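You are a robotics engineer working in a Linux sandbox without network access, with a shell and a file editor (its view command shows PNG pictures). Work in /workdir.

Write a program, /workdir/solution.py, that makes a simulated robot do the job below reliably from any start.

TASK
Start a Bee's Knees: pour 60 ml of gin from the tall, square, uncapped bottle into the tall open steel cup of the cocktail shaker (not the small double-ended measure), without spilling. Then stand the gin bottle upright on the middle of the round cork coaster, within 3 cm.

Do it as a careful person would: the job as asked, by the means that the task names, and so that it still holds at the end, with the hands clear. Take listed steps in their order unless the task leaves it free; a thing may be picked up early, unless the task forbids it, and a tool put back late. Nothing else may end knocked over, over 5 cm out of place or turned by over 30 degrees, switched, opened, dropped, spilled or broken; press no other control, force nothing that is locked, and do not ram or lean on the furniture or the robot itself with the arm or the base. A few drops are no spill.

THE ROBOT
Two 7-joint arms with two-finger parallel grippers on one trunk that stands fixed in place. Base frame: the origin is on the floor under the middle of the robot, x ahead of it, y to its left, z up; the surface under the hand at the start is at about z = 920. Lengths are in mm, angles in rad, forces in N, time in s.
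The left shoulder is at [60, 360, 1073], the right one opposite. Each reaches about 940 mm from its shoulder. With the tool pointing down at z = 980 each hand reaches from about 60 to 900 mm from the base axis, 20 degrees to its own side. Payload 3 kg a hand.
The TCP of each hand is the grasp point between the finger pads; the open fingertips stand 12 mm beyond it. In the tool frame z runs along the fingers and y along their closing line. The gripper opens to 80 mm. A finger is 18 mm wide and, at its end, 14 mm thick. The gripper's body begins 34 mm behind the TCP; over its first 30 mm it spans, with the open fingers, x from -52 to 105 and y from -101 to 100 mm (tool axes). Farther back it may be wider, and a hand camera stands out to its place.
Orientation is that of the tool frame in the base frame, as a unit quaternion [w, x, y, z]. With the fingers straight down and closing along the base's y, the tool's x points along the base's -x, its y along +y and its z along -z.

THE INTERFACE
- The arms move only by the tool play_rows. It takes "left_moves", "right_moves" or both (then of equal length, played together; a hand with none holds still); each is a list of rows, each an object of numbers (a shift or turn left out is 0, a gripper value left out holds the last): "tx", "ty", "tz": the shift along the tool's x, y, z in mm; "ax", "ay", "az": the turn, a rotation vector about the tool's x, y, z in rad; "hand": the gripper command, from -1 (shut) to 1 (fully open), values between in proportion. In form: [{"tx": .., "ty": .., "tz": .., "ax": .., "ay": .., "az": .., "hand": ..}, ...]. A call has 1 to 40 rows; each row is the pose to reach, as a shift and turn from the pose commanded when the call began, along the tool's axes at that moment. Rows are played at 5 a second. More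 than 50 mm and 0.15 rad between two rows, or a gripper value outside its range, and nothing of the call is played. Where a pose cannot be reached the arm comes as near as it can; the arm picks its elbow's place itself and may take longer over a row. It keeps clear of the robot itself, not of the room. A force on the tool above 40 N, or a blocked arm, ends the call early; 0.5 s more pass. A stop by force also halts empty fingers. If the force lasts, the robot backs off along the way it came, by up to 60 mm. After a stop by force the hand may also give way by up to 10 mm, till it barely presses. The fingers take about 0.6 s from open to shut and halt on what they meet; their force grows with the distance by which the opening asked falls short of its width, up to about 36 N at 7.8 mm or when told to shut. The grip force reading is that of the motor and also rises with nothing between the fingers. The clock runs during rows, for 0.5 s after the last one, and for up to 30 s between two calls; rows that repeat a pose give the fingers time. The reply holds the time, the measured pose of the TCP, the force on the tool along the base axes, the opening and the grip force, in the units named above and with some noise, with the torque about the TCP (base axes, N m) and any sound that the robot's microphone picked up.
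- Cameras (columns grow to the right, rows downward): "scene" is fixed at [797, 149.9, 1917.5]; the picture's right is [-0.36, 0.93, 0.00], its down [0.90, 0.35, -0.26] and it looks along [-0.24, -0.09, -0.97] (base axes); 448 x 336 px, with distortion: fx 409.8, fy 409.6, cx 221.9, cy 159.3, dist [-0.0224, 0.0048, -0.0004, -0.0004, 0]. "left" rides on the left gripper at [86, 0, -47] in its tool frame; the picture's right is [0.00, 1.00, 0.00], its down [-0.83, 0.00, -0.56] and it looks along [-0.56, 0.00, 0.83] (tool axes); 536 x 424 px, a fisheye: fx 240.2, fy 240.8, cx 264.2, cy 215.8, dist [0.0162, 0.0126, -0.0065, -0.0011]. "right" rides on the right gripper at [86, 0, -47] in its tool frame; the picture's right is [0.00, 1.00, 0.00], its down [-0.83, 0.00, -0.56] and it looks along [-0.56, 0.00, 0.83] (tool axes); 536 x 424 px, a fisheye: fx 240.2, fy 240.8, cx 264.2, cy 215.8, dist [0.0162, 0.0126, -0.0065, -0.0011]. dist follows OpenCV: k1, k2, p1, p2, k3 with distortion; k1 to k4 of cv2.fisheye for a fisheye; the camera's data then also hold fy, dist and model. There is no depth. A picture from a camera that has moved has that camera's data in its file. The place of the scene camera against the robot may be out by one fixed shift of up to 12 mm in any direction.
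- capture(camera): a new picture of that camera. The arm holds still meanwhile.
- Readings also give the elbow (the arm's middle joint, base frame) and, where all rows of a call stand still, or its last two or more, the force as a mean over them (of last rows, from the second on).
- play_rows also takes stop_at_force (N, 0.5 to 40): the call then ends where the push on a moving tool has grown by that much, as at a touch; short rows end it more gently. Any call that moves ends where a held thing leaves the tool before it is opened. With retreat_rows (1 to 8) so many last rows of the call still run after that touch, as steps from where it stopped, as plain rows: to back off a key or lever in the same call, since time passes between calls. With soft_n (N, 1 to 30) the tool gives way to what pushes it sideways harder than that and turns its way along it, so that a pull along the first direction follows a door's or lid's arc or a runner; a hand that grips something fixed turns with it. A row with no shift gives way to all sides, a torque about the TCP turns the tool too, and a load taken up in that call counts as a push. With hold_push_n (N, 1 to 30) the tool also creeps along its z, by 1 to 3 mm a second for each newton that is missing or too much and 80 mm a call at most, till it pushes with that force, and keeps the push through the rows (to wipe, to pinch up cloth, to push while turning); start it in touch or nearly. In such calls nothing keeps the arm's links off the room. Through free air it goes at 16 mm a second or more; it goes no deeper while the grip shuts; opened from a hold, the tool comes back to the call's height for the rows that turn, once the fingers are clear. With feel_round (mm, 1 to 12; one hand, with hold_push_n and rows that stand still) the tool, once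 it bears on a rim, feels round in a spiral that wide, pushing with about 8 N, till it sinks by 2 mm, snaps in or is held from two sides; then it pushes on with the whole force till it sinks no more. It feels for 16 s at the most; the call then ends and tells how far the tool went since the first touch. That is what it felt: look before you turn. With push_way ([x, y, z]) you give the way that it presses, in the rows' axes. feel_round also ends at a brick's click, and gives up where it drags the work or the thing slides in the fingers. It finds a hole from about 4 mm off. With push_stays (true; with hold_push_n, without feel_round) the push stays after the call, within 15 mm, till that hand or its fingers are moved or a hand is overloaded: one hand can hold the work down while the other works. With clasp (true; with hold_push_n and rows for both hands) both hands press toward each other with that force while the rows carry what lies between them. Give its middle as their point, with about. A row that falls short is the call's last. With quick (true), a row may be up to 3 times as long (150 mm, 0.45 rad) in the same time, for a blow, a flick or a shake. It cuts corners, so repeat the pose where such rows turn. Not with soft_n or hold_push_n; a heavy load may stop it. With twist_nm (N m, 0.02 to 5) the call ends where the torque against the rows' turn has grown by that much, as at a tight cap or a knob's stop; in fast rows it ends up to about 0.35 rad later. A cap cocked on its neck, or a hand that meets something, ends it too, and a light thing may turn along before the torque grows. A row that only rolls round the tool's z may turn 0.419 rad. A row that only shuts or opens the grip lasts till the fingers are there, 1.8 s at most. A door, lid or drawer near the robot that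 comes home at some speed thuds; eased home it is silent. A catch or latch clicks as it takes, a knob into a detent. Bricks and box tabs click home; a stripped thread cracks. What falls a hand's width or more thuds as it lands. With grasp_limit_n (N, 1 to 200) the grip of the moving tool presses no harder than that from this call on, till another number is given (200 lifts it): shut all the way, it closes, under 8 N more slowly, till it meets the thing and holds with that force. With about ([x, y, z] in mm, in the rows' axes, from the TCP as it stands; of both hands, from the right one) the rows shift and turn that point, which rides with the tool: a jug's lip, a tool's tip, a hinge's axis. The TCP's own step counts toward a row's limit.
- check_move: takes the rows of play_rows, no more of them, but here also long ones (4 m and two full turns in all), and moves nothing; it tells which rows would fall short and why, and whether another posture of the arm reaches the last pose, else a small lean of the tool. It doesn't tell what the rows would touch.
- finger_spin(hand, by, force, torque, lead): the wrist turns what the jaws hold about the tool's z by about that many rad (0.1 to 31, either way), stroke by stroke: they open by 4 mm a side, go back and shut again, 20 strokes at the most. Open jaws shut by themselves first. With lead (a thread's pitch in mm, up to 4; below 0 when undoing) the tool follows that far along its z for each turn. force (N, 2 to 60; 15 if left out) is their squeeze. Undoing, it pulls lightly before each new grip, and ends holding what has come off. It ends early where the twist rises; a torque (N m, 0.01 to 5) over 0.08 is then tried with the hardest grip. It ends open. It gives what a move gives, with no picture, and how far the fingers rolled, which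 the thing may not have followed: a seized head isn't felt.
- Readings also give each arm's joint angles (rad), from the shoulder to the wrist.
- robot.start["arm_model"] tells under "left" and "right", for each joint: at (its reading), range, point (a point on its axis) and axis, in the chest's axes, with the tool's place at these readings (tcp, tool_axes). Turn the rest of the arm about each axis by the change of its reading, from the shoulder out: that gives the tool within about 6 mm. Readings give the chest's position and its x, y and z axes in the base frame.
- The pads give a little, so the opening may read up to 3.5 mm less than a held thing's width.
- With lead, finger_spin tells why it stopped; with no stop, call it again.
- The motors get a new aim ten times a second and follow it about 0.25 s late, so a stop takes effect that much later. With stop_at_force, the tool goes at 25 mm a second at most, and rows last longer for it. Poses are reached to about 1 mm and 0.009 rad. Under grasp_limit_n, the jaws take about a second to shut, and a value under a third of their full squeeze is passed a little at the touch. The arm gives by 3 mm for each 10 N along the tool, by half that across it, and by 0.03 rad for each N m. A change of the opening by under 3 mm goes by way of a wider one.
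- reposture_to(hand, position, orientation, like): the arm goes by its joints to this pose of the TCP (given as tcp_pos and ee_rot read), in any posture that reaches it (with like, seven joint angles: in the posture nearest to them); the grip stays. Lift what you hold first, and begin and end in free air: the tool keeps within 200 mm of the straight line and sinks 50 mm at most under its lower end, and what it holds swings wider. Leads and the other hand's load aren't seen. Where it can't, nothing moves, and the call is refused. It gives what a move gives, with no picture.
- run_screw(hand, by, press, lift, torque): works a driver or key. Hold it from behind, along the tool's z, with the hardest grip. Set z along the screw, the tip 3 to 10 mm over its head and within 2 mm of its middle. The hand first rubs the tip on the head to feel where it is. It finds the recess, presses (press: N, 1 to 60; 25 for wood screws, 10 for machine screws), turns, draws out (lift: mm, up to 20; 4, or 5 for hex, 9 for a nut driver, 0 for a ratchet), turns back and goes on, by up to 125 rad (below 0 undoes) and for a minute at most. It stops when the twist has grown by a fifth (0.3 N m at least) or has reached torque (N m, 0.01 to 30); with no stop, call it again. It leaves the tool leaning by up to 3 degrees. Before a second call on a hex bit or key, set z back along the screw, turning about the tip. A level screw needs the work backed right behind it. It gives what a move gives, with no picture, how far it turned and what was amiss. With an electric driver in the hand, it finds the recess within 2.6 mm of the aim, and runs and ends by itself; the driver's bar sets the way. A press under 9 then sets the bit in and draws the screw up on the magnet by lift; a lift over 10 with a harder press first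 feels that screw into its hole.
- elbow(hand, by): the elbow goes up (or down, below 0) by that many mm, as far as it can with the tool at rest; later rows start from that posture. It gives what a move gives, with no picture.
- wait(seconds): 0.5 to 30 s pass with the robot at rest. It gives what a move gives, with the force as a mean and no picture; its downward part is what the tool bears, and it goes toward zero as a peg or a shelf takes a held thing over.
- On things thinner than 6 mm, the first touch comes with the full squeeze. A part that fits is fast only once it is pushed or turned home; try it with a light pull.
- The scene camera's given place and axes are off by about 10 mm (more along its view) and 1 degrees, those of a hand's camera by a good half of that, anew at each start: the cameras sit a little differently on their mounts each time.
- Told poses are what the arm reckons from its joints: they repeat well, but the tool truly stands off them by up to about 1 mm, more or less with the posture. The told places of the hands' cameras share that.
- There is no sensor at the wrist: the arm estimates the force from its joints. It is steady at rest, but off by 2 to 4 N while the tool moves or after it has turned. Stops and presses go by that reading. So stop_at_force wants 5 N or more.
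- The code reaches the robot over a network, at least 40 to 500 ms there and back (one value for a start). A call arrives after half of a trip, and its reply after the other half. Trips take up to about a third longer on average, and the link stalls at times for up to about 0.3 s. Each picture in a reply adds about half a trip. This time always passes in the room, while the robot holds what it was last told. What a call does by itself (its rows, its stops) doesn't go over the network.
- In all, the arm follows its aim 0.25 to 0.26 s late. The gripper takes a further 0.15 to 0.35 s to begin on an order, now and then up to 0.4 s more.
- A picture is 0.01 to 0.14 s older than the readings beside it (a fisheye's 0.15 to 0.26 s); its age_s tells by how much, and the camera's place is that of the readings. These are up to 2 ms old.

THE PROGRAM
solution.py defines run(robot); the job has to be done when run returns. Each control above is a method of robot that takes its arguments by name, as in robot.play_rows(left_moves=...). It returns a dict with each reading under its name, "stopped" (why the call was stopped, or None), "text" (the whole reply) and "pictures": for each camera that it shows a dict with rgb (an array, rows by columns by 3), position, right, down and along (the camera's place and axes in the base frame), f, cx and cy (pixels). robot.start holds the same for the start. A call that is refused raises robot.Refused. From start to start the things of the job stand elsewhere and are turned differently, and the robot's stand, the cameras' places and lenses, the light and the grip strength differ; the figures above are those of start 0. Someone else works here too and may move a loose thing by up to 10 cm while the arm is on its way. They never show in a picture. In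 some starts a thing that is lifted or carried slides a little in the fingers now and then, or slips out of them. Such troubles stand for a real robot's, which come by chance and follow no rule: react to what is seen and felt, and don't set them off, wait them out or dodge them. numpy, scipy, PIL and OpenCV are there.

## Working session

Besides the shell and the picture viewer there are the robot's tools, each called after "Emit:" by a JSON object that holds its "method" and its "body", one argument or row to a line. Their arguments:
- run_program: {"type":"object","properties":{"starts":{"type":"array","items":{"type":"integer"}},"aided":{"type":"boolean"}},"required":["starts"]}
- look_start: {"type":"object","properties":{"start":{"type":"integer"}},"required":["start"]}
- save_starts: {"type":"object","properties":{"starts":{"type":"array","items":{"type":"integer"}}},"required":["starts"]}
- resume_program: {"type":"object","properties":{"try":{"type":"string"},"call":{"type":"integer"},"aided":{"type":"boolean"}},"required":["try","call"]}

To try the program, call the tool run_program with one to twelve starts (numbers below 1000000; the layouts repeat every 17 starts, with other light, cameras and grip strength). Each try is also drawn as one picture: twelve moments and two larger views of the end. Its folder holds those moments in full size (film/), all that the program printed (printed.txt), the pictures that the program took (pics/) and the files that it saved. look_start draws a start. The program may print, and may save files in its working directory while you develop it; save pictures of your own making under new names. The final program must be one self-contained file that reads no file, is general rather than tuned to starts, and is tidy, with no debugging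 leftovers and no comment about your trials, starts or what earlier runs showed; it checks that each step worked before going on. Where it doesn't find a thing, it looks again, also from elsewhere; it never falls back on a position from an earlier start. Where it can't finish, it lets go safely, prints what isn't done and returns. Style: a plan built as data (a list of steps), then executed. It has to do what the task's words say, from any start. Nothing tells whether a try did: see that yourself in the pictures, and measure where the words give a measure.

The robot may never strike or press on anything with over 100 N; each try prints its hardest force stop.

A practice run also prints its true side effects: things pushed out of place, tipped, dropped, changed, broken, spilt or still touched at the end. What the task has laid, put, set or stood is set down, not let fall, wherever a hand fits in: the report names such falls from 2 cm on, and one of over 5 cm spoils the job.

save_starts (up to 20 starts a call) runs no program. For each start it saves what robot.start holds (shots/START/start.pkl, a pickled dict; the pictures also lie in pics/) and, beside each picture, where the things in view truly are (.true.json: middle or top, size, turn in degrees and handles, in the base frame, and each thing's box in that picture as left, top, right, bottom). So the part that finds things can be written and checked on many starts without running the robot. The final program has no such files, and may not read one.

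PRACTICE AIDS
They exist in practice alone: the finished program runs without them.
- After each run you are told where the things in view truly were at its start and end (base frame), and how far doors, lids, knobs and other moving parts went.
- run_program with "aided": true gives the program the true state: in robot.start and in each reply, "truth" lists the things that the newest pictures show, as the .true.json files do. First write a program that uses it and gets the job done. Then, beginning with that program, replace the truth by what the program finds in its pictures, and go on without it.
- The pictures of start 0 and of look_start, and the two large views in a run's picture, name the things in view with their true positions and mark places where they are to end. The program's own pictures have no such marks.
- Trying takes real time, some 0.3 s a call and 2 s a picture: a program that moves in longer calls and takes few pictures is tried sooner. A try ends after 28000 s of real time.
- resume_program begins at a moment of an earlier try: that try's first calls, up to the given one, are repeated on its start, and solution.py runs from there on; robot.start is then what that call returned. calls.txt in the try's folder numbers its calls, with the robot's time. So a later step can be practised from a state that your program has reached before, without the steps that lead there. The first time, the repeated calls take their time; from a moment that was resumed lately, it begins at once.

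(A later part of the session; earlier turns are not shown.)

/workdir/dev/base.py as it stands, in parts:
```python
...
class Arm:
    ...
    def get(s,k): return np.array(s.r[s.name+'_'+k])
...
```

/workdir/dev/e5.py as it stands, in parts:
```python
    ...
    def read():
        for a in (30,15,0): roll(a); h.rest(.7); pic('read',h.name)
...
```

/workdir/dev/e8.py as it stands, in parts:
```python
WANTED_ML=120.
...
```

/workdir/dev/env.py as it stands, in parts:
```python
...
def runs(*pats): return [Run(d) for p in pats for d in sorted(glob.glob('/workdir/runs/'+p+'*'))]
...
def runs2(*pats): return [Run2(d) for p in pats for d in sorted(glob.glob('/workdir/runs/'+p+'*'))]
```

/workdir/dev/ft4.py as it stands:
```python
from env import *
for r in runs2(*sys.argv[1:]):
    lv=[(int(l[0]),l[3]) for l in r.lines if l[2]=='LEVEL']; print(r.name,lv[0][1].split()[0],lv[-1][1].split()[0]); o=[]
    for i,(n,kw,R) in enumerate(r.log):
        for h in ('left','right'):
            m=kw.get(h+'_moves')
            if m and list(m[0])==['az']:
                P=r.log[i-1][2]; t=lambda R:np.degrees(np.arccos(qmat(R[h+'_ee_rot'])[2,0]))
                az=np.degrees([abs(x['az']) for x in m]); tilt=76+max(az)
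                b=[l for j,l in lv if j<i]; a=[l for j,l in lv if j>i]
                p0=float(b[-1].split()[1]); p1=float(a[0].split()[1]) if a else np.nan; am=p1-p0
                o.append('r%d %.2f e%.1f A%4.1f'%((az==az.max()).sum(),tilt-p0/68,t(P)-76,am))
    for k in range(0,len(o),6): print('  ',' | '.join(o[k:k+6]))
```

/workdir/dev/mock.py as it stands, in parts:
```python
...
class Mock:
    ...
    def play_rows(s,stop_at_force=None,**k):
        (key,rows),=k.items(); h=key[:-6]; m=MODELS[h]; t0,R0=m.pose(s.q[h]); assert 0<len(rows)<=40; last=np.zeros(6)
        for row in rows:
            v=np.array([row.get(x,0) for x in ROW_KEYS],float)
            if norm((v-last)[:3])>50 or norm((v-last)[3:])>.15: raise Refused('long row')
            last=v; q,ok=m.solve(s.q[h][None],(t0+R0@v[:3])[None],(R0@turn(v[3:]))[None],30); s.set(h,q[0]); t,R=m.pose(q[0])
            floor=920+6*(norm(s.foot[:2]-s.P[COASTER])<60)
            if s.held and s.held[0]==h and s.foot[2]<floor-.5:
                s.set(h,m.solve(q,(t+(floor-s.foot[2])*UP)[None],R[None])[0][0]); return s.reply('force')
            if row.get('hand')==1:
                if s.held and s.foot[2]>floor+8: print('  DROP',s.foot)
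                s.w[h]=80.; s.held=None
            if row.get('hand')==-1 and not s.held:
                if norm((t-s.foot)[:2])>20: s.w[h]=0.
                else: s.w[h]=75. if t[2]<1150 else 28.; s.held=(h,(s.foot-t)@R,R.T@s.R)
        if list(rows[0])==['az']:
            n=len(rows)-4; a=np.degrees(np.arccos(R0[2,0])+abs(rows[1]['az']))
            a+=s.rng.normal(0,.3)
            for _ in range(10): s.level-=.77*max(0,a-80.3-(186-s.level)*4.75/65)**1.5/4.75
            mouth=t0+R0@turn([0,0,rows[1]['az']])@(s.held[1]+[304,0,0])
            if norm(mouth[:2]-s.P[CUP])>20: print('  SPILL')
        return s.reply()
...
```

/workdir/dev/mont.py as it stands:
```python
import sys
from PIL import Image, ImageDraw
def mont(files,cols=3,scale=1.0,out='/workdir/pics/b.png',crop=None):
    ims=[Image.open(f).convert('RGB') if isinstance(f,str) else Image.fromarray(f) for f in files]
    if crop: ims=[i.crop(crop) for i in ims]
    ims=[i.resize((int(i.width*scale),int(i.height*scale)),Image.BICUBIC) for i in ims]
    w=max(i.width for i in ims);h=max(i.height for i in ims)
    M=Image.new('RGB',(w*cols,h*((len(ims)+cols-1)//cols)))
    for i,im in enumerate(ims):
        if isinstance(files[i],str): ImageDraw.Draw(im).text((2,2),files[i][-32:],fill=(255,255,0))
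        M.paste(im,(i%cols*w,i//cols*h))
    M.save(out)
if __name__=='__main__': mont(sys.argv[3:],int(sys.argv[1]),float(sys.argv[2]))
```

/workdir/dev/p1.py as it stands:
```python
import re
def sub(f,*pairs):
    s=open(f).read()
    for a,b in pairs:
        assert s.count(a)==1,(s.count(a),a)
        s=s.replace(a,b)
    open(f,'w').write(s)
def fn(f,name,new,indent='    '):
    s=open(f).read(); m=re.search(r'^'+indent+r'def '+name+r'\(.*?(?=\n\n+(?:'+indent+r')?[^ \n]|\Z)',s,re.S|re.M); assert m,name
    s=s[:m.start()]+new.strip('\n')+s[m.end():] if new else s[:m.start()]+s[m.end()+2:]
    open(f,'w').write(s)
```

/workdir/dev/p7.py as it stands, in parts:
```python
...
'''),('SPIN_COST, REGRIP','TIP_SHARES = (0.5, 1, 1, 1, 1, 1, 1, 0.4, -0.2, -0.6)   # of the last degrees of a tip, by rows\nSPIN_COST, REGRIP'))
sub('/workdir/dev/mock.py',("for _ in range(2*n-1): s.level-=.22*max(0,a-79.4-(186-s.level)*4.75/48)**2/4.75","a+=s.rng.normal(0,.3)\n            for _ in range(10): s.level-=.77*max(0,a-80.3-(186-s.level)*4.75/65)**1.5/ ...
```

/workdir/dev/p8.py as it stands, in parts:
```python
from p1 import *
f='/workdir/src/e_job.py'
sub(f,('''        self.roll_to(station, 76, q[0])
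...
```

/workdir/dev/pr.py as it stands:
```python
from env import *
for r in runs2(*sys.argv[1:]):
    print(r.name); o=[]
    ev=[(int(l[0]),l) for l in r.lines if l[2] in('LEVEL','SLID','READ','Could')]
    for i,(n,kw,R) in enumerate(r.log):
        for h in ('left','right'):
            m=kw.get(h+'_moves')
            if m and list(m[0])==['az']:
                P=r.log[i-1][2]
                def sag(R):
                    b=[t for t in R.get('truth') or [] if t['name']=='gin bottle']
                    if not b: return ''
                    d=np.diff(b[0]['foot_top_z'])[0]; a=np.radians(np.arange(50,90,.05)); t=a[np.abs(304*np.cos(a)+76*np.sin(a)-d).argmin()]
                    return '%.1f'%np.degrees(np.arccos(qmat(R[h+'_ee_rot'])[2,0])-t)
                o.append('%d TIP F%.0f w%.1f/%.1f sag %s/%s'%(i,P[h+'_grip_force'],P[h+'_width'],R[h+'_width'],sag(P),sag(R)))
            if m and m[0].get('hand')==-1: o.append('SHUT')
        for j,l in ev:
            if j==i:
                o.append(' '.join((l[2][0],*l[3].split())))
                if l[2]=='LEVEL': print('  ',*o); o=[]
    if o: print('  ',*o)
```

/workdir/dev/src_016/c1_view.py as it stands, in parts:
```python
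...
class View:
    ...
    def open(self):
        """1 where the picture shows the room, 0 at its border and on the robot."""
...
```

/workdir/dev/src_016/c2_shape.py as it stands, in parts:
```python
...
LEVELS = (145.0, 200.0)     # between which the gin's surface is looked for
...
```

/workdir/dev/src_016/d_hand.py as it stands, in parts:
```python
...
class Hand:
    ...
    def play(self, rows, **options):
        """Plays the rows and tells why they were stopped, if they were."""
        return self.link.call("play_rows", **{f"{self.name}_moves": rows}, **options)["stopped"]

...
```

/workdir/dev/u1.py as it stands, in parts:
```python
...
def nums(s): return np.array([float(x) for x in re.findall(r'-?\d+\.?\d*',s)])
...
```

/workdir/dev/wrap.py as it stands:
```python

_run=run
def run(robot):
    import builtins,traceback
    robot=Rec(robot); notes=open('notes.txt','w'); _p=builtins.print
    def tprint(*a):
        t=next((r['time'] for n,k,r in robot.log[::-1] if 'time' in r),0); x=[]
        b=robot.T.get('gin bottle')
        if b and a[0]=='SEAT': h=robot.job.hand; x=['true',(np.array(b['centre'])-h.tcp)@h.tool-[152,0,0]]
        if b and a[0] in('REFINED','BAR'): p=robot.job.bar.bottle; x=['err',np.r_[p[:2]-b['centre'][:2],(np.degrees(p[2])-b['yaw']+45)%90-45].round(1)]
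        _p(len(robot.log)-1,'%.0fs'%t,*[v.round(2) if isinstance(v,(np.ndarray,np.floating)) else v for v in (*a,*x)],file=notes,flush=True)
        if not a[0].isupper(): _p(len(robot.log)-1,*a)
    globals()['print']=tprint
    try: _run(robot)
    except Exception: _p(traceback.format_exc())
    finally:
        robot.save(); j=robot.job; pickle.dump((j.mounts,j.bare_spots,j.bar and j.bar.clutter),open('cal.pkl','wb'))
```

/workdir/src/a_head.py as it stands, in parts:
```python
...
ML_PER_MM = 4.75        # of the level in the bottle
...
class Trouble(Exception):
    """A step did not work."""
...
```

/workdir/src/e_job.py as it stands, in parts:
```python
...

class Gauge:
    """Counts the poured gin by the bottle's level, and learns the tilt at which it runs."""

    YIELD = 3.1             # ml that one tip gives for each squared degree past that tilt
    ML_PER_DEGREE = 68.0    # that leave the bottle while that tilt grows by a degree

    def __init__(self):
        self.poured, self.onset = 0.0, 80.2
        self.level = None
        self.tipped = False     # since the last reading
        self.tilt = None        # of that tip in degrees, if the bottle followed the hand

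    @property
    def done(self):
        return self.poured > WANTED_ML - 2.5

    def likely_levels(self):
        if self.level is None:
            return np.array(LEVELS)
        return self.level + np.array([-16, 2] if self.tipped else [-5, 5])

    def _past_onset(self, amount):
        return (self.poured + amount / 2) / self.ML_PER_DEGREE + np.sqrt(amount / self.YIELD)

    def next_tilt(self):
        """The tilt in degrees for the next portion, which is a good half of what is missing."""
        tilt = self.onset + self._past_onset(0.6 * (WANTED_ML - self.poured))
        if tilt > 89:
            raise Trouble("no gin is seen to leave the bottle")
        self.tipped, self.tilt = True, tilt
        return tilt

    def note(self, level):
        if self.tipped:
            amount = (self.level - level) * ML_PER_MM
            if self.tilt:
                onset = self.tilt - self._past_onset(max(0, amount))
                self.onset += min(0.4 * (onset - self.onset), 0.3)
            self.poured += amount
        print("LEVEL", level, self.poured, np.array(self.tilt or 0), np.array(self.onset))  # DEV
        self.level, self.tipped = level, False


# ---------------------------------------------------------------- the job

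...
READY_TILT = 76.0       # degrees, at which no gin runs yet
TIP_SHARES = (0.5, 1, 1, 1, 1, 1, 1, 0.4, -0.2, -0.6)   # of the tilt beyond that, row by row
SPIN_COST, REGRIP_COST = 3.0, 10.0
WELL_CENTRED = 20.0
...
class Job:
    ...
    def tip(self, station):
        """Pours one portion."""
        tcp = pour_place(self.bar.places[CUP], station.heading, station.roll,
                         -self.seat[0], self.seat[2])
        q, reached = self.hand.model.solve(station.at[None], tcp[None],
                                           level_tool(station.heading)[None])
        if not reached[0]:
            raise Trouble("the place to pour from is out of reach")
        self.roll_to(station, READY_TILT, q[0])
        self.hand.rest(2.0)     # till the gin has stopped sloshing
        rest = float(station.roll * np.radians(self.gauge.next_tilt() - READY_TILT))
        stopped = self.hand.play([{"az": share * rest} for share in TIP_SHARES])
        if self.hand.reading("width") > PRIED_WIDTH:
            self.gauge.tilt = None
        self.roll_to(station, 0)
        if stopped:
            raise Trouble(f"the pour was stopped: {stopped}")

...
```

```bash
cd /workdir/dev; cat > p9.py <<'E'
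from p1 import *
f='/workdir/src/e_job.py'
s=open(f).read(); a=s.index('class Gauge:'); b=s.index('# ---------------------------------------------------------------- the job')
s=s[:a]+'''class Gauge:
    """Counts the poured gin by the bottle's level, and learns the tilt at which it runs."""

    FLOW = 0.73             # ml for each row and each squared degree past that tilt
    ML_PER_DEGREE = 55.0    # that leave the bottle while that tilt grows by a degree

    def __init__(self):
        self.poured, self.onset = 0.0, 80.8
        self.level = None
        self.tipped = False     # since the last reading
        self.portion = None     # the degrees and rows of that tip, if the bottle followed them

    @property
    def done(self):
        return self.poured > WANTED_ML - 2.0

    def likely_levels(self):
        if self.level is None:
            return np.array(LEVELS)
        return self.level + np.array([-16, 2] if self.tipped else [-5, 5])

    def _past_onset(self, amount, rows):
        return (self.poured + amount / 2) / self.ML_PER_DEGREE + np.sqrt(amount / rows / self.FLOW)

    def next_portion(self):
        """The tilt in degrees and the rows to stay there, for a good half of what is missing."""
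        amount = 1.0 + 0.58 * (WANTED_ML - self.poured)
        rows = int(np.clip(1 + amount / 5, 2, 6))
        degrees = self.onset + self._past_onset(amount, rows)
        if degrees > 89:
            raise Trouble("no gin is seen to leave the bottle")
        self.tipped, self.portion = True, (degrees, rows)
        return self.portion

    def note(self, level):
        if self.tipped:
            amount = (self.level - level) * ML_PER_MM
            if self.portion:
                degrees, rows = self.portion
                onset = degrees - self._past_onset(max(0, amount), rows)
                self.onset += min(0.5 * (onset - self.onset), 0.4)
            self.poured += amount
        print("LEVEL", level, self.poured, np.array(self.portion or 0), np.array(self.onset))  # DEV
        self.level, self.tipped = level, False


'''+s[b:]
open(f,'w').write(s)
sub(f,('TIP_SHARES = (0.5, 1, 1, 1, 1, 1, 1, 0.4, -0.2, -0.6)   # of the tilt beyond that, row by row\n',''),
('''        rest = float(station.roll * np.radians(self.gauge.next_tilt() - READY_TILT))
        stopped = self.hand.play([{"az": share * rest} for share in TIP_SHARES])
''','''        degrees, rows = self.gauge.next_portion()
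        rest = float(station.roll * np.radians(degrees - READY_TILT))
        stopped = self.hand.play([{"az": share * rest}
                                  for share in (0.5, *[1] * rows, 0.4, -0.2, -0.6)])
'''),('self.gauge.tilt = None','self.gauge.portion = None'))
sub('/workdir/dev/mock.py',("for _ in range(10): s.level-=.77*max(0,a-80.3-(186-s.level)*4.75/65)**1.5/4.75","for _ in range(2*n): s.level-=.365*max(0,a-81.2-(186-s.level)*4.75/55)**2/4.75"))
E
python p9.py; python mock.py "slide=.05" 0 1 3 4 5 6 7 10 2>&1 | tail -20; sh mk.sh shim.py wrap.py; grep -v "SEAT\|TOUCH" ../runs/017_start112/notes.txt | cut -c1-130 | head -24
```

```text
0    ml 60 off 3 gap (29, 93) calls 268 7s
1    ml 60 off 2 gap (40, 51) calls 149 6s
3    ml 62 off 2 gap (20, 38) calls 261 6s
4    ml 59 off 2 gap (40, 50) calls 173 5s
5    ml 61 off 2 gap (32, 50) calls 166 5s
6    ml 63 off 0 gap (39, 52) calls 188 4s
7    ml 59 off 3 gap (39, 143) calls 148 4s
10    ml 59 off 2 gap (28, 97) calls 183 6s
38 50s BAR [517.6  -23.6    1.31] [977.  237.5] [ 745.5 -189.5] 18
38 50s SPIN left [-108.   33.] 20.64
45 82s SEE 3 [ 0.5 -0.5  0. ] 0.21
48 86s SEE 1 [ 1.  -0.5  0. ] 0.15
51 90s SEE 1 [0.5 0.  0. ] 0.18
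51 90s REFINED [518.4  -23.4    1.31]
53 96s NECK 30.8
99 163s BAR [522.2  -26.2    0.36] [974.5 238.5] [ 745.5 -189.5] 17
99 163s TAKE left 290.58 [ 9.82 19.2 ]
110 194s SEE 3 [0.5 1.  0. ] 0.19
113 202s SEE 1 [ 1.  -0.5  0. ] 0.26
116 208s SEE 1 [ 0.5 -1.   0. ] 0.23
116 208s REFINED [522.6  -26.4    0.34]
127 225s STATION -36.0 -1.0 False 8.76 [-0.41  0.98  1.08  1.26  2.29  0.2   0.  ]
132 228s AGAIN shaker's cup 3 0.19
148 251s READ 184.0 0.26 0.04
148 251s SLID [-0.8 -0.4  0. ] 0.0
148 251s LEVEL 185.5 0.0 0 79.6
150 253s AGAIN rim of the shaker's cup 1 0.43
166 273s READ 175.9 0.25 0.02
166 273s SLID [-0.8 -0.4  0. ] 0.0
166 273s LEVEL 177.3 38.95 83.26 79.49
168 275s AGAIN rim of the shaker's cup 1 0.5
184 296s READ 174.9 0.25 0.03
```

View /workdir/runs/017_start112/film.png

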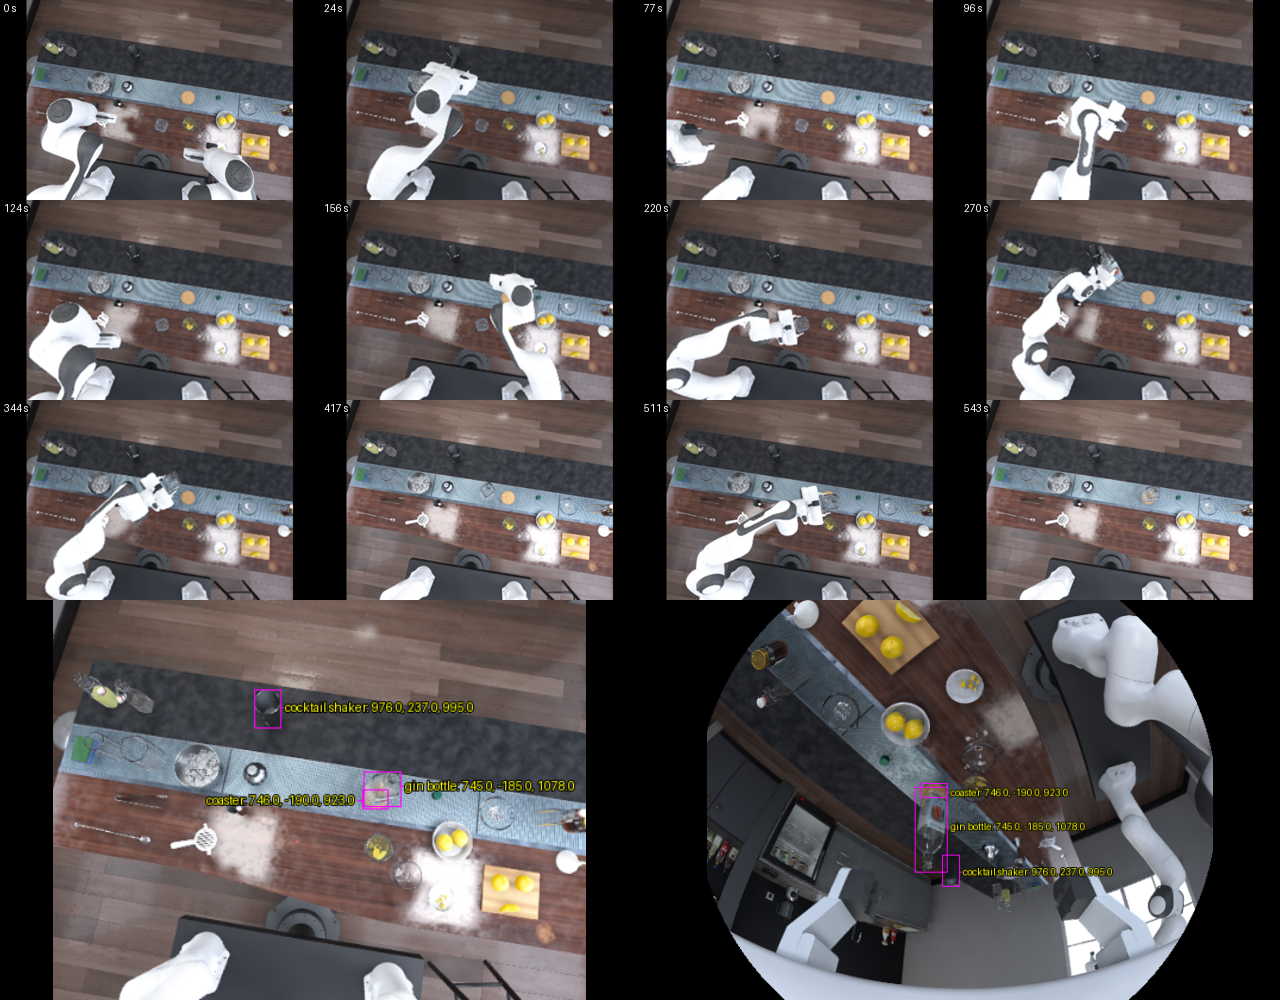

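Emit:
{"method": "run_program", "body": {
  "starts": [171,173,174,175,176,177,179,181,183,184,186]
}}

```text
start 171: the program ran to its end; ended at 332 s after 202 calls; force stops 0; side effects: none; picture: runs/019_start171/film.png
truly, at the start (base frame, mm): gin bottle middle [368.0, -12.0, 1072.0], turned -17.0 degrees; cocktail shaker middle [314.0, -133.0, 995.0], turned -142.0 degrees; coaster middle [479.0, 136.0, 923.0], turned -116.0 degrees; ice cube middle [543.0, -400.0, 986.0], turned 129.0 degrees; ice cube middle [518.0, -416.0, 986.0], turned 55.0 degrees; shaker lid middle [547.0, -260.0, 956.0], turned 90.0 degrees; ice cube middle [542.0, -432.0, 986.0], turned 157.0 degrees; ice cube middle [584.0, -434.0, 984.0], turned -175.0 degrees; ice cube middle [552.0, -397.0, 961.0], turned 13.0 degrees; jigger middle [685.0, -285.0, 978.0], turned 90.0 degrees; ice cube middle [572.0, -418.0, 961.0], turned -59.0 degrees; ice cube middle [556.0, -479.0, 986.0], turned -92.0 degrees; ice cube middle [605.0, -418.0, 962.0], turned -87.0 degrees; ice cube middle [511.0, -452.0, 961.0], turned -93.0 degrees; ice cube middle [590.0, -466.0, 976.0], turned -130.0 degrees; ice cube middle [563.0, -453.0, 961.0], turned -102.0 degrees
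truly, at the end (base frame, mm): gin bottle middle [479.0, 137.0, 1078.0], turned -6.0 degrees; cocktail shaker middle [290.0, -178.0, 995.0], turned -144.0 degrees; coaster middle [479.0, 136.0, 923.0], turned -116.0 degrees
truly, parts that move: empty swing-top bottle stopper turns from 0 (shut) to 180 (open) degrees: -0 at the start, -0 to -0 on the way, -0 at the end; empty swing-top bottle bail turns from 0 (shut) to 170 (open) degrees: -0 at the start, -0 to -0 on the way, -0 at the end; empty swing-top bottle lever turns from 0 (shut) to 135 (open) degrees: -0 at the start, -0 to -0 on the way, -0 at the end
202 Done: 63 ml poured, and the bottle stands 0 mm from the coaster's middle.

start 173: the program ran to its end; ended at 287 s after 182 calls; force stops 0; side effects: none; picture: runs/019_start173/film.png
truly, at the start (base frame, mm): gin bottle middle [736.0, -45.0, 1072.0], turned 2.0 degrees; cocktail shaker middle [445.0, -168.0, 995.0], turned 89.0 degrees; coaster middle [524.0, 165.0, 923.0], turned -164.0 degrees
truly, at the end (base frame, mm): gin bottle middle [524.0, 163.0, 1078.0], turned 30.0 degrees; cocktail shaker middle [445.0, -168.0, 995.0], turned 89.0 degrees; coaster middle [524.0, 165.0, 923.0], turned -164.0 degrees
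truly, parts that move: empty swing-top bottle stopper turns from 0 (shut) to 180 (open) degrees: -0 at the start, -0 to -0 on the way, -0 at the end; empty swing-top bottle bail turns from 0 (shut) to 170 (open) degrees: -0 at the start, -0 to -0 on the way, -0 at the end; middle bar drawer slides from 0 (shut) to 320 (open) mm: 0 at the start, 0 to 0 on the way, 0 at the end
182 Done: 63 ml poured, and the bottle stands 0 mm from the coaster's middle.

start 174: the program ran to its end; ended at 320 s after 183 calls; force stops 0; side effects: none; picture: runs/019_start174/film.png
truly, at the start (base frame, mm): gin bottle middle [631.0, -184.0, 1072.0], turned 101.0 degrees; cocktail shaker middle [463.0, -323.0, 995.0], turned -4.0 degrees; coaster middle [355.0, 318.0, 923.0], turned -142.0 degrees
truly, at the end (base frame, mm): gin bottle middle [353.0, 316.0, 1078.0], turned -132.0 degrees; cocktail shaker middle [463.0, -323.0, 995.0], turned -4.0 degrees; coaster middle [355.0, 318.0, 923.0], turned -142.0 degrees
truly, parts that move: empty swing-top bottle stopper turns from 0 (shut) to 180 (open) degrees: -0 at the start, -0 to -0 on the way, -0 at the end; empty swing-top bottle bail turns from 0 (shut) to 170 (open) degrees: -0 at the start, -0 to -0 on the way, -0 at the end; middle bar drawer slides from 0 (shut) to 320 (open) mm: 0 at the start, 0 to 0 on the way, 0 at the end
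183 Done: 64 ml poured, and the bottle stands 0 mm from the coaster's middle.

start 175: the program ran to its end; ended at 294 s after 200 calls; force stops 0; side effects: none; picture: runs/019_start175/film.png
truly, at the start (base frame, mm): gin bottle middle [787.0, 106.0, 1072.0], turned -29.0 degrees; cocktail shaker middle [524.0, 97.0, 995.0], turned -176.0 degrees; coaster middle [679.0, -97.0, 923.0], turned 157.0 degrees; cocktail glass middle [456.0, -206.0, 979.0], turned -90.0 degrees; coupe glass middle [385.0, -305.0, 979.0], turned -90.0 degrees; jigger middle [515.0, 285.0, 978.0], turned -90.0 degrees; lemon middle [512.0, -445.0, 951.0]
truly, at the end (base frame, mm): gin bottle middle [680.0, -98.0, 1078.0], turned 6.0 degrees; cocktail shaker middle [524.0, 97.0, 995.0], turned -176.0 degrees; coaster middle [679.0, -97.0, 923.0], turned 157.0 degrees
161 Could not see that it stands there: the coaster is not seen under the bottle.
199 Done: 61 ml poured, and the bottle stands 0 mm from the coaster's middle.

start 176: the program ran to its end; ended at 318 s after 219 calls; force stops 0; side effects: none; picture: runs/019_start176/film.png
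truly, at the start (base frame, mm): gin bottle middle [407.0, -65.0, 1072.0], turned 111.0 degrees; cocktail shaker middle [872.0, 201.0, 995.0], turned -9.0 degrees; coaster middle [873.0, -207.0, 923.0], turned 159.0 degrees; cocktail glass middle [456.0, -206.0, 979.0], turned -90.0 degrees; coupe glass middle [385.0, -305.0, 979.0], turned -90.0 degrees; jigger middle [515.0, 285.0, 978.0], turned -90.0 degrees; ice cube middle [657.0, 400.0, 986.0], turned -51.0 degrees; ice cube middle [616.0, 434.0, 984.0], turned 5.0 degrees; shaker lid middle [653.0, 260.0, 956.0], turned -90.0 degrees; ice cube middle [595.0, 418.0, 962.0], turned 93.0 degrees; ice cube middle [658.0, 432.0, 986.0], turned -23.0 degrees; ice cube middle [682.0, 416.0, 986.0], turned -125.0 degrees; ice cube middle [648.0, 397.0, 961.0], turned -167.0 degrees; ice cube middle [628.0, 418.0, 961.0], turned 121.0 degrees; ice cube middle [579.0, 451.0, 962.0], turned -159.0 degrees; ice cube middle [610.0, 466.0, 976.0], turned 50.0 degrees
truly, at the end (base frame, mm): gin bottle middle [872.0, -205.0, 1078.0], turned 156.0 degrees; cocktail shaker middle [872.0, 201.0, 995.0], turned -8.0 degrees; coaster middle [873.0, -207.0, 923.0], turned 159.0 degrees
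truly, parts that move: empty swing-top bottle stopper turns from 0 (shut) to 180 (open) degrees: -0 at the start, -0 to -0 on the way, -0 at the end
219 Done: 60 ml poured, and the bottle stands 1 mm from the coaster's middle.

start 177: the program ran to its end; ended at 283 s after 181 calls; force stops 0; side effects: none; picture: runs/019_start177/film.png
truly, at the start (base frame, mm): gin bottle middle [515.0, 93.0, 1072.0], turned -30.0 degrees; cocktail shaker middle [823.0, 147.0, 995.0], turned 158.0 degrees; coaster middle [892.0, -90.0, 923.0], turned -90.0 degrees; cocktail glass middle [506.0, -206.0, 979.0], turned -90.0 degrees; coupe glass middle [435.0, -305.0, 979.0], turned -90.0 degrees; jigger middle [565.0, 285.0, 978.0], turned -90.0 degrees; ice cube middle [666.0, 434.0, 984.0], turned 5.0 degrees; ice cube middle [707.0, 400.0, 986.0], turned -51.0 degrees; ice cube middle [645.0, 418.0, 962.0], turned 93.0 degrees; ice cube middle [708.0, 432.0, 986.0], turned -23.0 degrees
truly, at the end (base frame, mm): gin bottle middle [891.0, -91.0, 1078.0], turned -25.0 degrees; cocktail shaker middle [823.0, 147.0, 995.0], turned 158.0 degrees; coaster middle [892.0, -90.0, 923.0], turned -90.0 degrees
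truly, parts that move: middle bar drawer slides from 0 (shut) to 320 (open) mm: 0 at the start, 0 to 0 on the way, 0 at the end
181 Done: 66 ml poured, and the bottle stands 1 mm from the coaster's middle.

start 179: the program ran to its end; ended at 280 s after 168 calls; force stops 0; side effects: none; picture: runs/019_start179/film.png
truly, at the start (base frame, mm): gin bottle middle [820.0, -67.0, 1072.0], turned -44.0 degrees; cocktail shaker middle [728.0, 58.0, 995.0], turned 99.0 degrees; coaster middle [856.0, -265.0, 923.0], turned -50.0 degrees; coupe glass middle [435.0, -255.0, 979.0], turned -90.0 degrees; cocktail glass middle [506.0, -156.0, 979.0], turned -90.0 degrees; lemon middle [562.0, -395.0, 951.0]
truly, at the end (base frame, mm): gin bottle middle [855.0, -267.0, 1078.0], turned -18.0 degrees; cocktail shaker middle [728.0, 58.0, 995.0], turned 99.0 degrees; coaster middle [856.0, -265.0, 923.0], turned -50.0 degrees
167 Done: 60 ml poured, and the bottle stands 0 mm from the coaster's middle.

start 181: the program ran to its end; ended at 439 s after 239 calls; force stops 0; side effects: none; picture: runs/019_start181/film.png
truly, at the start (base frame, mm): gin bottle middle [519.0, 36.0, 1072.0], turned 173.0 degrees; cocktail shaker middle [777.0, 143.0, 995.0], turned -101.0 degrees; coaster middle [805.0, -136.0, 923.0], turned -10.0 degrees; cocktail glass middle [456.0, -206.0, 979.0], turned -90.0 degrees; jigger middle [515.0, 285.0, 978.0], turned -90.0 degrees
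truly, at the end (base frame, mm): gin bottle middle [801.0, -134.0, 1078.0], turned 144.0 degrees; cocktail shaker middle [777.0, 143.0, 995.0], turned -101.0 degrees; coaster middle [806.0, -137.0, 923.0], turned -10.0 degrees
truly, parts that move: empty swing-top bottle stopper turns from 0 (shut) to 180 (open) degrees: -0 at the start, -0 to -0 on the way, -0 at the end; empty swing-top bottle bail turns from 0 (shut) to 170 (open) degrees: -0 at the start, -0 to -0 on the way, -0 at the end; empty swing-top bottle lever turns from 0 (shut) to 135 (open) degrees: -0 at the start, -0 to -0 on the way, -0 at the end
239 Done: 67 ml poured, and the bottle stands 0 mm from the coaster's middle.

start 183: the program ran to its end; ended at 592 s after 370 calls; force stops 0; side effects: none; picture: runs/019_start183/film.png
truly, at the start (base frame, mm): gin bottle middle [498.0, -148.0, 1072.0], turned -101.0 degrees; cocktail shaker middle [469.0, 92.0, 995.0], turned -89.0 degrees; coaster middle [235.0, 146.0, 923.0], turned -121.0 degrees; shaker lid middle [547.0, -260.0, 956.0], turned 90.0 degrees; ice cube middle [543.0, -400.0, 986.0], turned 129.0 degrees; ice cube middle [518.0, -416.0, 986.0], turned 55.0 degrees
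truly, at the end (base frame, mm): gin bottle middle [233.0, 147.0, 1078.0], turned -54.0 degrees; cocktail shaker middle [469.0, 92.0, 995.0], turned -89.0 degrees; coaster middle [235.0, 146.0, 923.0], turned -121.0 degrees
truly, parts that move: honey syrup bottle lever turns from 0 (shut) to 135 (open) degrees: 25 at the start, 25 to 25 on the way, 25 at the end; honey syrup bottle bail turns from 0 (shut) to 170 (open) degrees: 160.2 at the start, 160.2 to 160.2 on the way, 160.2 at the end
61 Could not pour the gin into the shaker's cup: the bottle has slipped.
141 Could not pour the gin into the shaker's cup: the bottle has slipped.
369 Done: 59 ml poured, and the bottle stands 2 mm from the coaster's middle.

start 184: the program ran to its end; ended at 607 s after 386 calls; force stops 0; side effects: none; picture: runs/019_start184/film.png
truly, at the start (base frame, mm): gin bottle middle [564.0, 8.0, 1072.0], turned -162.0 degrees; cocktail shaker middle [424.0, -99.0, 995.0], turned 96.0 degrees; coaster middle [277.0, 121.0, 923.0], turned 21.0 degrees
truly, at the end (base frame, mm): gin bottle middle [278.0, 121.0, 1078.0], turned -103.0 degrees; cocktail shaker middle [424.0, -99.0, 995.0], turned 96.0 degrees; coaster middle [277.0, 121.0, 923.0], turned 21.0 degrees; empty swing-top bottle stopper middle [545.0, 695.0, 1113.0], turned to -0.0 degrees (shut 0.0, open 180.0)
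truly, parts that move: empty swing-top bottle stopper turns from 0 (shut) to 180 (open) degrees: -0 at the start, -0 to -0 on the way, -0 at the end; empty swing-top bottle bail turns from 0 (shut) to 170 (open) degrees: -0 at the start, -0 to -0 on the way, -0 at the end; empty swing-top bottle lever turns from 0 (shut) to 135 (open) degrees: -0 at the start, -0 to -0 on the way, -0 at the end
228 Could not change the grip if the coaster needs another: the bottle has slipped.
385 Done: 59 ml poured, and the bottle stands 0 mm from the coaster's middle.

start 186: the program ran to its end; ended at 393 s after 252 calls; force stops 0; side effects: none; picture: runs/019_start186/film.png
truly, at the start (base frame, mm): gin bottle middle [719.0, -88.0, 1072.0], turned -8.0 degrees; cocktail shaker middle [847.0, 188.0, 995.0], turned 154.0 degrees; coaster middle [717.0, -219.0, 923.0], turned 112.0 degrees; jigger middle [565.0, 285.0, 978.0], turned -90.0 degrees; cocktail glass middle [506.0, -206.0, 979.0], turned -90.0 degrees; coupe glass middle [435.0, -305.0, 979.0], turned -90.0 degrees
truly, at the end (base frame, mm): gin bottle middle [716.0, -214.0, 1078.0], turned -72.0 degrees; cocktail shaker middle [847.0, 188.0, 995.0], turned 154.0 degrees; coaster middle [717.0, -219.0, 923.0], turned 112.0 degrees
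truly, parts that move: empty swing-top bottle stopper turns from 0 (shut) to 180 (open) degrees: -0 at the start, -0 to -0 on the way, -0 at the end; empty swing-top bottle bail turns from 0 (shut) to 170 (open) degrees: -0 at the start, -0 to -0 on the way, -0 at the end
252 Done: 67 ml poured, and the bottle stands 1 mm from the coaster's middle.
```

```bash
cd /workdir/dev; cat > pr2.py <<'E'
from env import *
from u1 import nums
for r in runs2(*sys.argv[1:]):
    L=[nums(l[3]) for l in r.lines if l[2]=='LEVEL']; F=[nums(l[3])[5] for l in r.lines if l[2]=='SEAT']; R=np.array([nums(l[3]) for l in r.lines if l[2]=='READ'])
    if L: print(r.name[9:],'F%.0f'%np.median(F),L[0][0],' | '.join('%.0f (%s on%.1f)'%(l[1],'%.1fx%d'%tuple(l[2:4]) if len(l)>4 else '-',l[-1]) for l in L[1:]),'reads %d/%d min %.2f ratio %.1f'%(len(L),len(R),R[:,1].min(),(R[:,1]/np.maximum(R[:,2],.01)).min()))
E
python pr2.py 019; grep -v "SEAT\|TOUCH\|SLID\|READ" ../runs/019_start171/notes.txt | cut -c1-110 | sed -n 7,14p;  grep -h "INSPECT\|UNDER" ../runs/01[79]*/notes.txt | cut -d' ' -f3- | paste - - | cut -c1-100
```

```text
171 F42 186.6 41 (84.0x6 on80.7) | 56 (83.9x3 on80.5) | 63 (83.1x2 on80.2) reads 4/4 min 0.31 ratio 1.9
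173 F26 187.2 37 (84.0x6 on80.8) | 52 (84.2x3 on80.8) | 63 (83.7x2 on80.3) reads 4/4 min 0.25 ratio 1.9
174 F40 187.0 42 (84.0x6 on80.7) | 57 (83.8x3 on80.5) | 64 (82.8x2 on80.0) reads 4/4 min 0.28 ratio 3.1
175 F45 186.3 47 (84.0x6 on80.5) | 61 (83.9x2 on80.2) reads 3/3 min 0.23 ratio 2.9
176 F30 186.7 41 (84.0x6 on80.7) | 56 (83.8x3 on80.5) | 60 (83.2x2 on80.4) reads 4/5 min 0.16 ratio 1.5
177 F36 186.8 41 (84.0x6 on80.7) | 58 (83.8x3 on80.4) | 66 (82.7x2 on79.8) reads 4/4 min 0.27 ratio 3.0
179 F34 186.4 35 (84.0x6 on80.8) | 60 (83.9x4 on80.5) reads 3/3 min 0.29 ratio 3.0
181 F35 187.6 36 (84.0x6 on80.8) | 54 (84.2x3 on80.7) | 66 (83.4x2 on80.0) reads 4/6 min 0.21 ratio 1.5
183 F21 187.2 20 (84.0x6 on81.2) | 46 (84.4x5 on81.2) | 59 (84.6x2 on80.9) reads 4/5 min 0.24 ratio 1.3
184 F41 186.5 39 (84.0x6 on80.7) | 57 (84.0x3 on80.5) | 59 (83.0x2 on80.5) reads 4/8 min 0.18 ratio 1.0
186 F37 186.9 39 (84.0x6 on80.7) | 57 (84.0x3 on80.5) | 66 (83.0x2 on79.9) reads 4/4 min 0.19 ratio 4.8
64 125s STATION -72.0 1.0 True 0.38 [ 1.28 -0.07 -0.6   2.4   2.39  0.91  0.48]
72 133s AGAIN shaker's cup 3 0.03
81 147s AGAIN2 shaker's cup [-24. -44.] 0.26
81 147s STATION -72.0 1.0 True 0.38 [ 1.5  -0.03 -0.7   2.35  2.51  0.86  0.43]
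86 151s AGAIN shaker's cup 3 0.25
105 181s LEVEL 186.6 0.0 0 80.8
107 183s AGAIN rim of the shaker's cup 1 0.59
127 215s LEVEL 178.0 40.85 [83.98  6.  ] 80.68
UNDER [ 0.5 -1.5] 0.57	INSPECT [-0.95 -0.13] 0.35
UNDER [-4.  4.] 0.41	INSPECT [ 1.36 -0.69] 0.41
UNDER [1. 1.] 0.57	INSPECT [ 0.1  -0.61] 0.44
UNDER [ 0.5 -3.5] 0.32	INSPECT [ 0.38 -1.56] 0.34
UNDER [0.  0.5] 0.61	INSPECT [-0.25 -0.34] 0.47
UNDER [0.5 0. ] 0.57	INSPECT [ 0.96 -0.14] 0.44
UNDER [0.5 0. ] 0.55	INSPECT [0.89 0.12] 0.38
UNDER [-0.5  0.5] 0.66	INSPECT [-0.05  0.05] 0.46
UNDER [1.  0.5] 0.4	INSPECT [1.36 0.02] 0.42
UNDER [ 0.5 -1.5] 0.4	INSPECT [ 0.18 -1.69] 0.24
UNDER [-3.  5.] 0.43	INSPECT [-1.61 -0.01] 0.44
UNDER [-1.  -0.5] 0.46	INSPECT [-0.16 -0.53] 0.44
UNDER [-0.5  0.5] 0.52	INSPECT [-0.65  0.66] 0.41
UNDER [1.  0.5] 0.42	INSPECT [ 0.8  -0.93] 0.47
UNDER [0.5 1.5] 0.67	INSPECT [ 1.95 -0.18] 0.42
UNDER [1. 3.] 0.48	INSPECT [0.12 0.18] 0.47
UNDER [ 24.  -16.5] 0.12	INSPECT [-0.8  -2.55] 0.37
```

```bash
cd /workdir/dev; python ft4.py 019 | paste - - ; python pr.py 018 | grep -o "TIP F.* sag [^ ]*" | awk 'NR%6==0'
```

```text
019_start171 186.6 173.4	   r6 83.98 e-0.6 A40.9 | r3 83.28 e-0.6 A15.2 | r2 82.25 e-0.1 A 6.7
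019_start173 187.2 174.0	   r6 83.98 e-0.2 A36.6 | r3 83.62 e-0.2 A15.2 | r2 82.97 e-0.0 A10.9
019_start174 187.0 173.6	   r6 83.98 e-0.1 A42.3 | r3 83.17 e-0.1 A15.2 | r2 81.97 e-0.3 A 6.2
019_start175 186.3 173.4	   r6 83.98 e-0.2 A47.0 | r2 83.20 e-0.2 A14.2
019_start176 186.7 174.0	   r6 83.98 e0.0 A41.3 | r3 83.24 e-0.2 A14.2 | r2 82.33 e-0.1 A 4.8
019_start177 186.8 172.9	   r6 83.98 e-0.0 A41.3 | r3 83.24 e-0.1 A16.6 | r2 81.88 e-0.1 A 8.1
019_start179 186.4 173.8	   r6 83.98 e-0.1 A35.1 | r4 83.38 e0.0 A24.7
019_start181 187.6 173.6	   r6 83.98 e-0.2 A36.1 | r3 83.66 e-0.3 A18.0 | r2 82.61 e0.0 A12.4
019_start183 187.2 174.7	   r6 83.98 e-1.2 A19.9 | r5 84.07 e-0.4 A25.7 | r2 83.93 e0.2 A13.8
019_start184 186.5 174.0	   r6 83.98 e-0.1 A39.4 | r3 83.40 e-0.4 A17.1 | r2 82.17 e0.1 A 2.9
019_start186 186.9 172.9	   r6 83.98 e0.1 A39.4 | r3 83.40 e-0.1 A17.1 | r2 82.17 e-0.3 A10.0
TIP F34 w74.9/74.9 sag 0.4/0.7
TIP F33 w74.9/74.9 sag 0.5/0.4
TIP F34 w74.9/74.9 sag 0.4/0.3
TIP F34 w74.9/74.9 sag 0.4/0.5
TIP F33 w75.0/75.0 sag 0.4/0.5
TIP F33 w75.0/75.0 sag 0.3/0.3
TIP F33 w75.0/75.0 sag -0.1/0.1
TIP F33 w75.0/75.0 sag 0.2/0.3
TIP F30 w74.9/74.9 sag 0.2/0.4
TIP F30 w74.9/74.9 sag 0.3/0.5
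TIP F30 w74.9/74.9 sag 0.4/0.3
TIP F30 w74.9/74.9 sag 0.4/0.4
```

```bash
cd /workdir/dev; cat > ft5.py <<'E'
from env import *
D=[]
for k,r in enumerate(runs2(*sys.argv[1:])):
    lv=[(int(l[0]),l[3]) for l in r.lines if l[2]=='LEVEL']
    for i,(n,kw,R) in enumerate(r.log):
        for h in ('left','right'):
            m=kw.get(h+'_moves')
            if m and list(m[0])==['az']:
                az=np.degrees([abs(x['az']) for x in m]); b=[l for j,l in lv if j<i]; a=[l for j,l in lv if j>i]
                if a and R[h+'_width']<75.4: D.append((k,76+max(az),(az==az.max()).sum(),float(b[-1].split()[1]),float(a[0].split()[1]),R[h+'_grip_force']))
k,t,rows,p0,p1,F=np.array(D).T; k=k.astype(int)
for p in (1,1.5,2):
    def res(x):
        past=(p0+p1)/2/55+(np.maximum(p1-p0,.5)/(rows+x[1])/x[0])**(1/p)
        return np.r_[x[0]*(rows+x[1])*np.maximum(0,t-x[2]-x[3]*(30/F)**3-x[4:][k]-(p0+p1)/2/55)**p-(p1-p0),x[4:]*8]
    r=optimize.least_squares(res,np.r_[.5,0,80,0,np.zeros(k.max()+1)]); print(p,r.x[:4],r.x[4:].std(),np.sqrt((r.fun[:len(k)]**2).mean()),r.cost)
E
python ft5.py 019; python ft5.py 015 016 017 019
```

```text
1 [ 1.99  0.62 80.29  0.49] 0.147296703479946 2.5500295574206118 108.4281907649736
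1.5 [ 0.77  0.82 79.49  0.46] 0.13706493953583376 2.510768972543222 104.3243456918156
2 [ 0.26  0.96 78.65  0.44] 0.13158170211280729 2.490638879907651 102.24530947114643
1 [ 2.08  0.99 80.64  0.49] 0.17257562654700495 3.9178317421371442 783.5710307284355
1.5 [ 0.9   1.41 80.06  0.47] 0.16175535728713705 3.780579782856299 727.9764153978575
2 [ 0.33  1.65 79.4   0.45] 0.1586713528091712 3.7430792894295206 713.1079734824748
```

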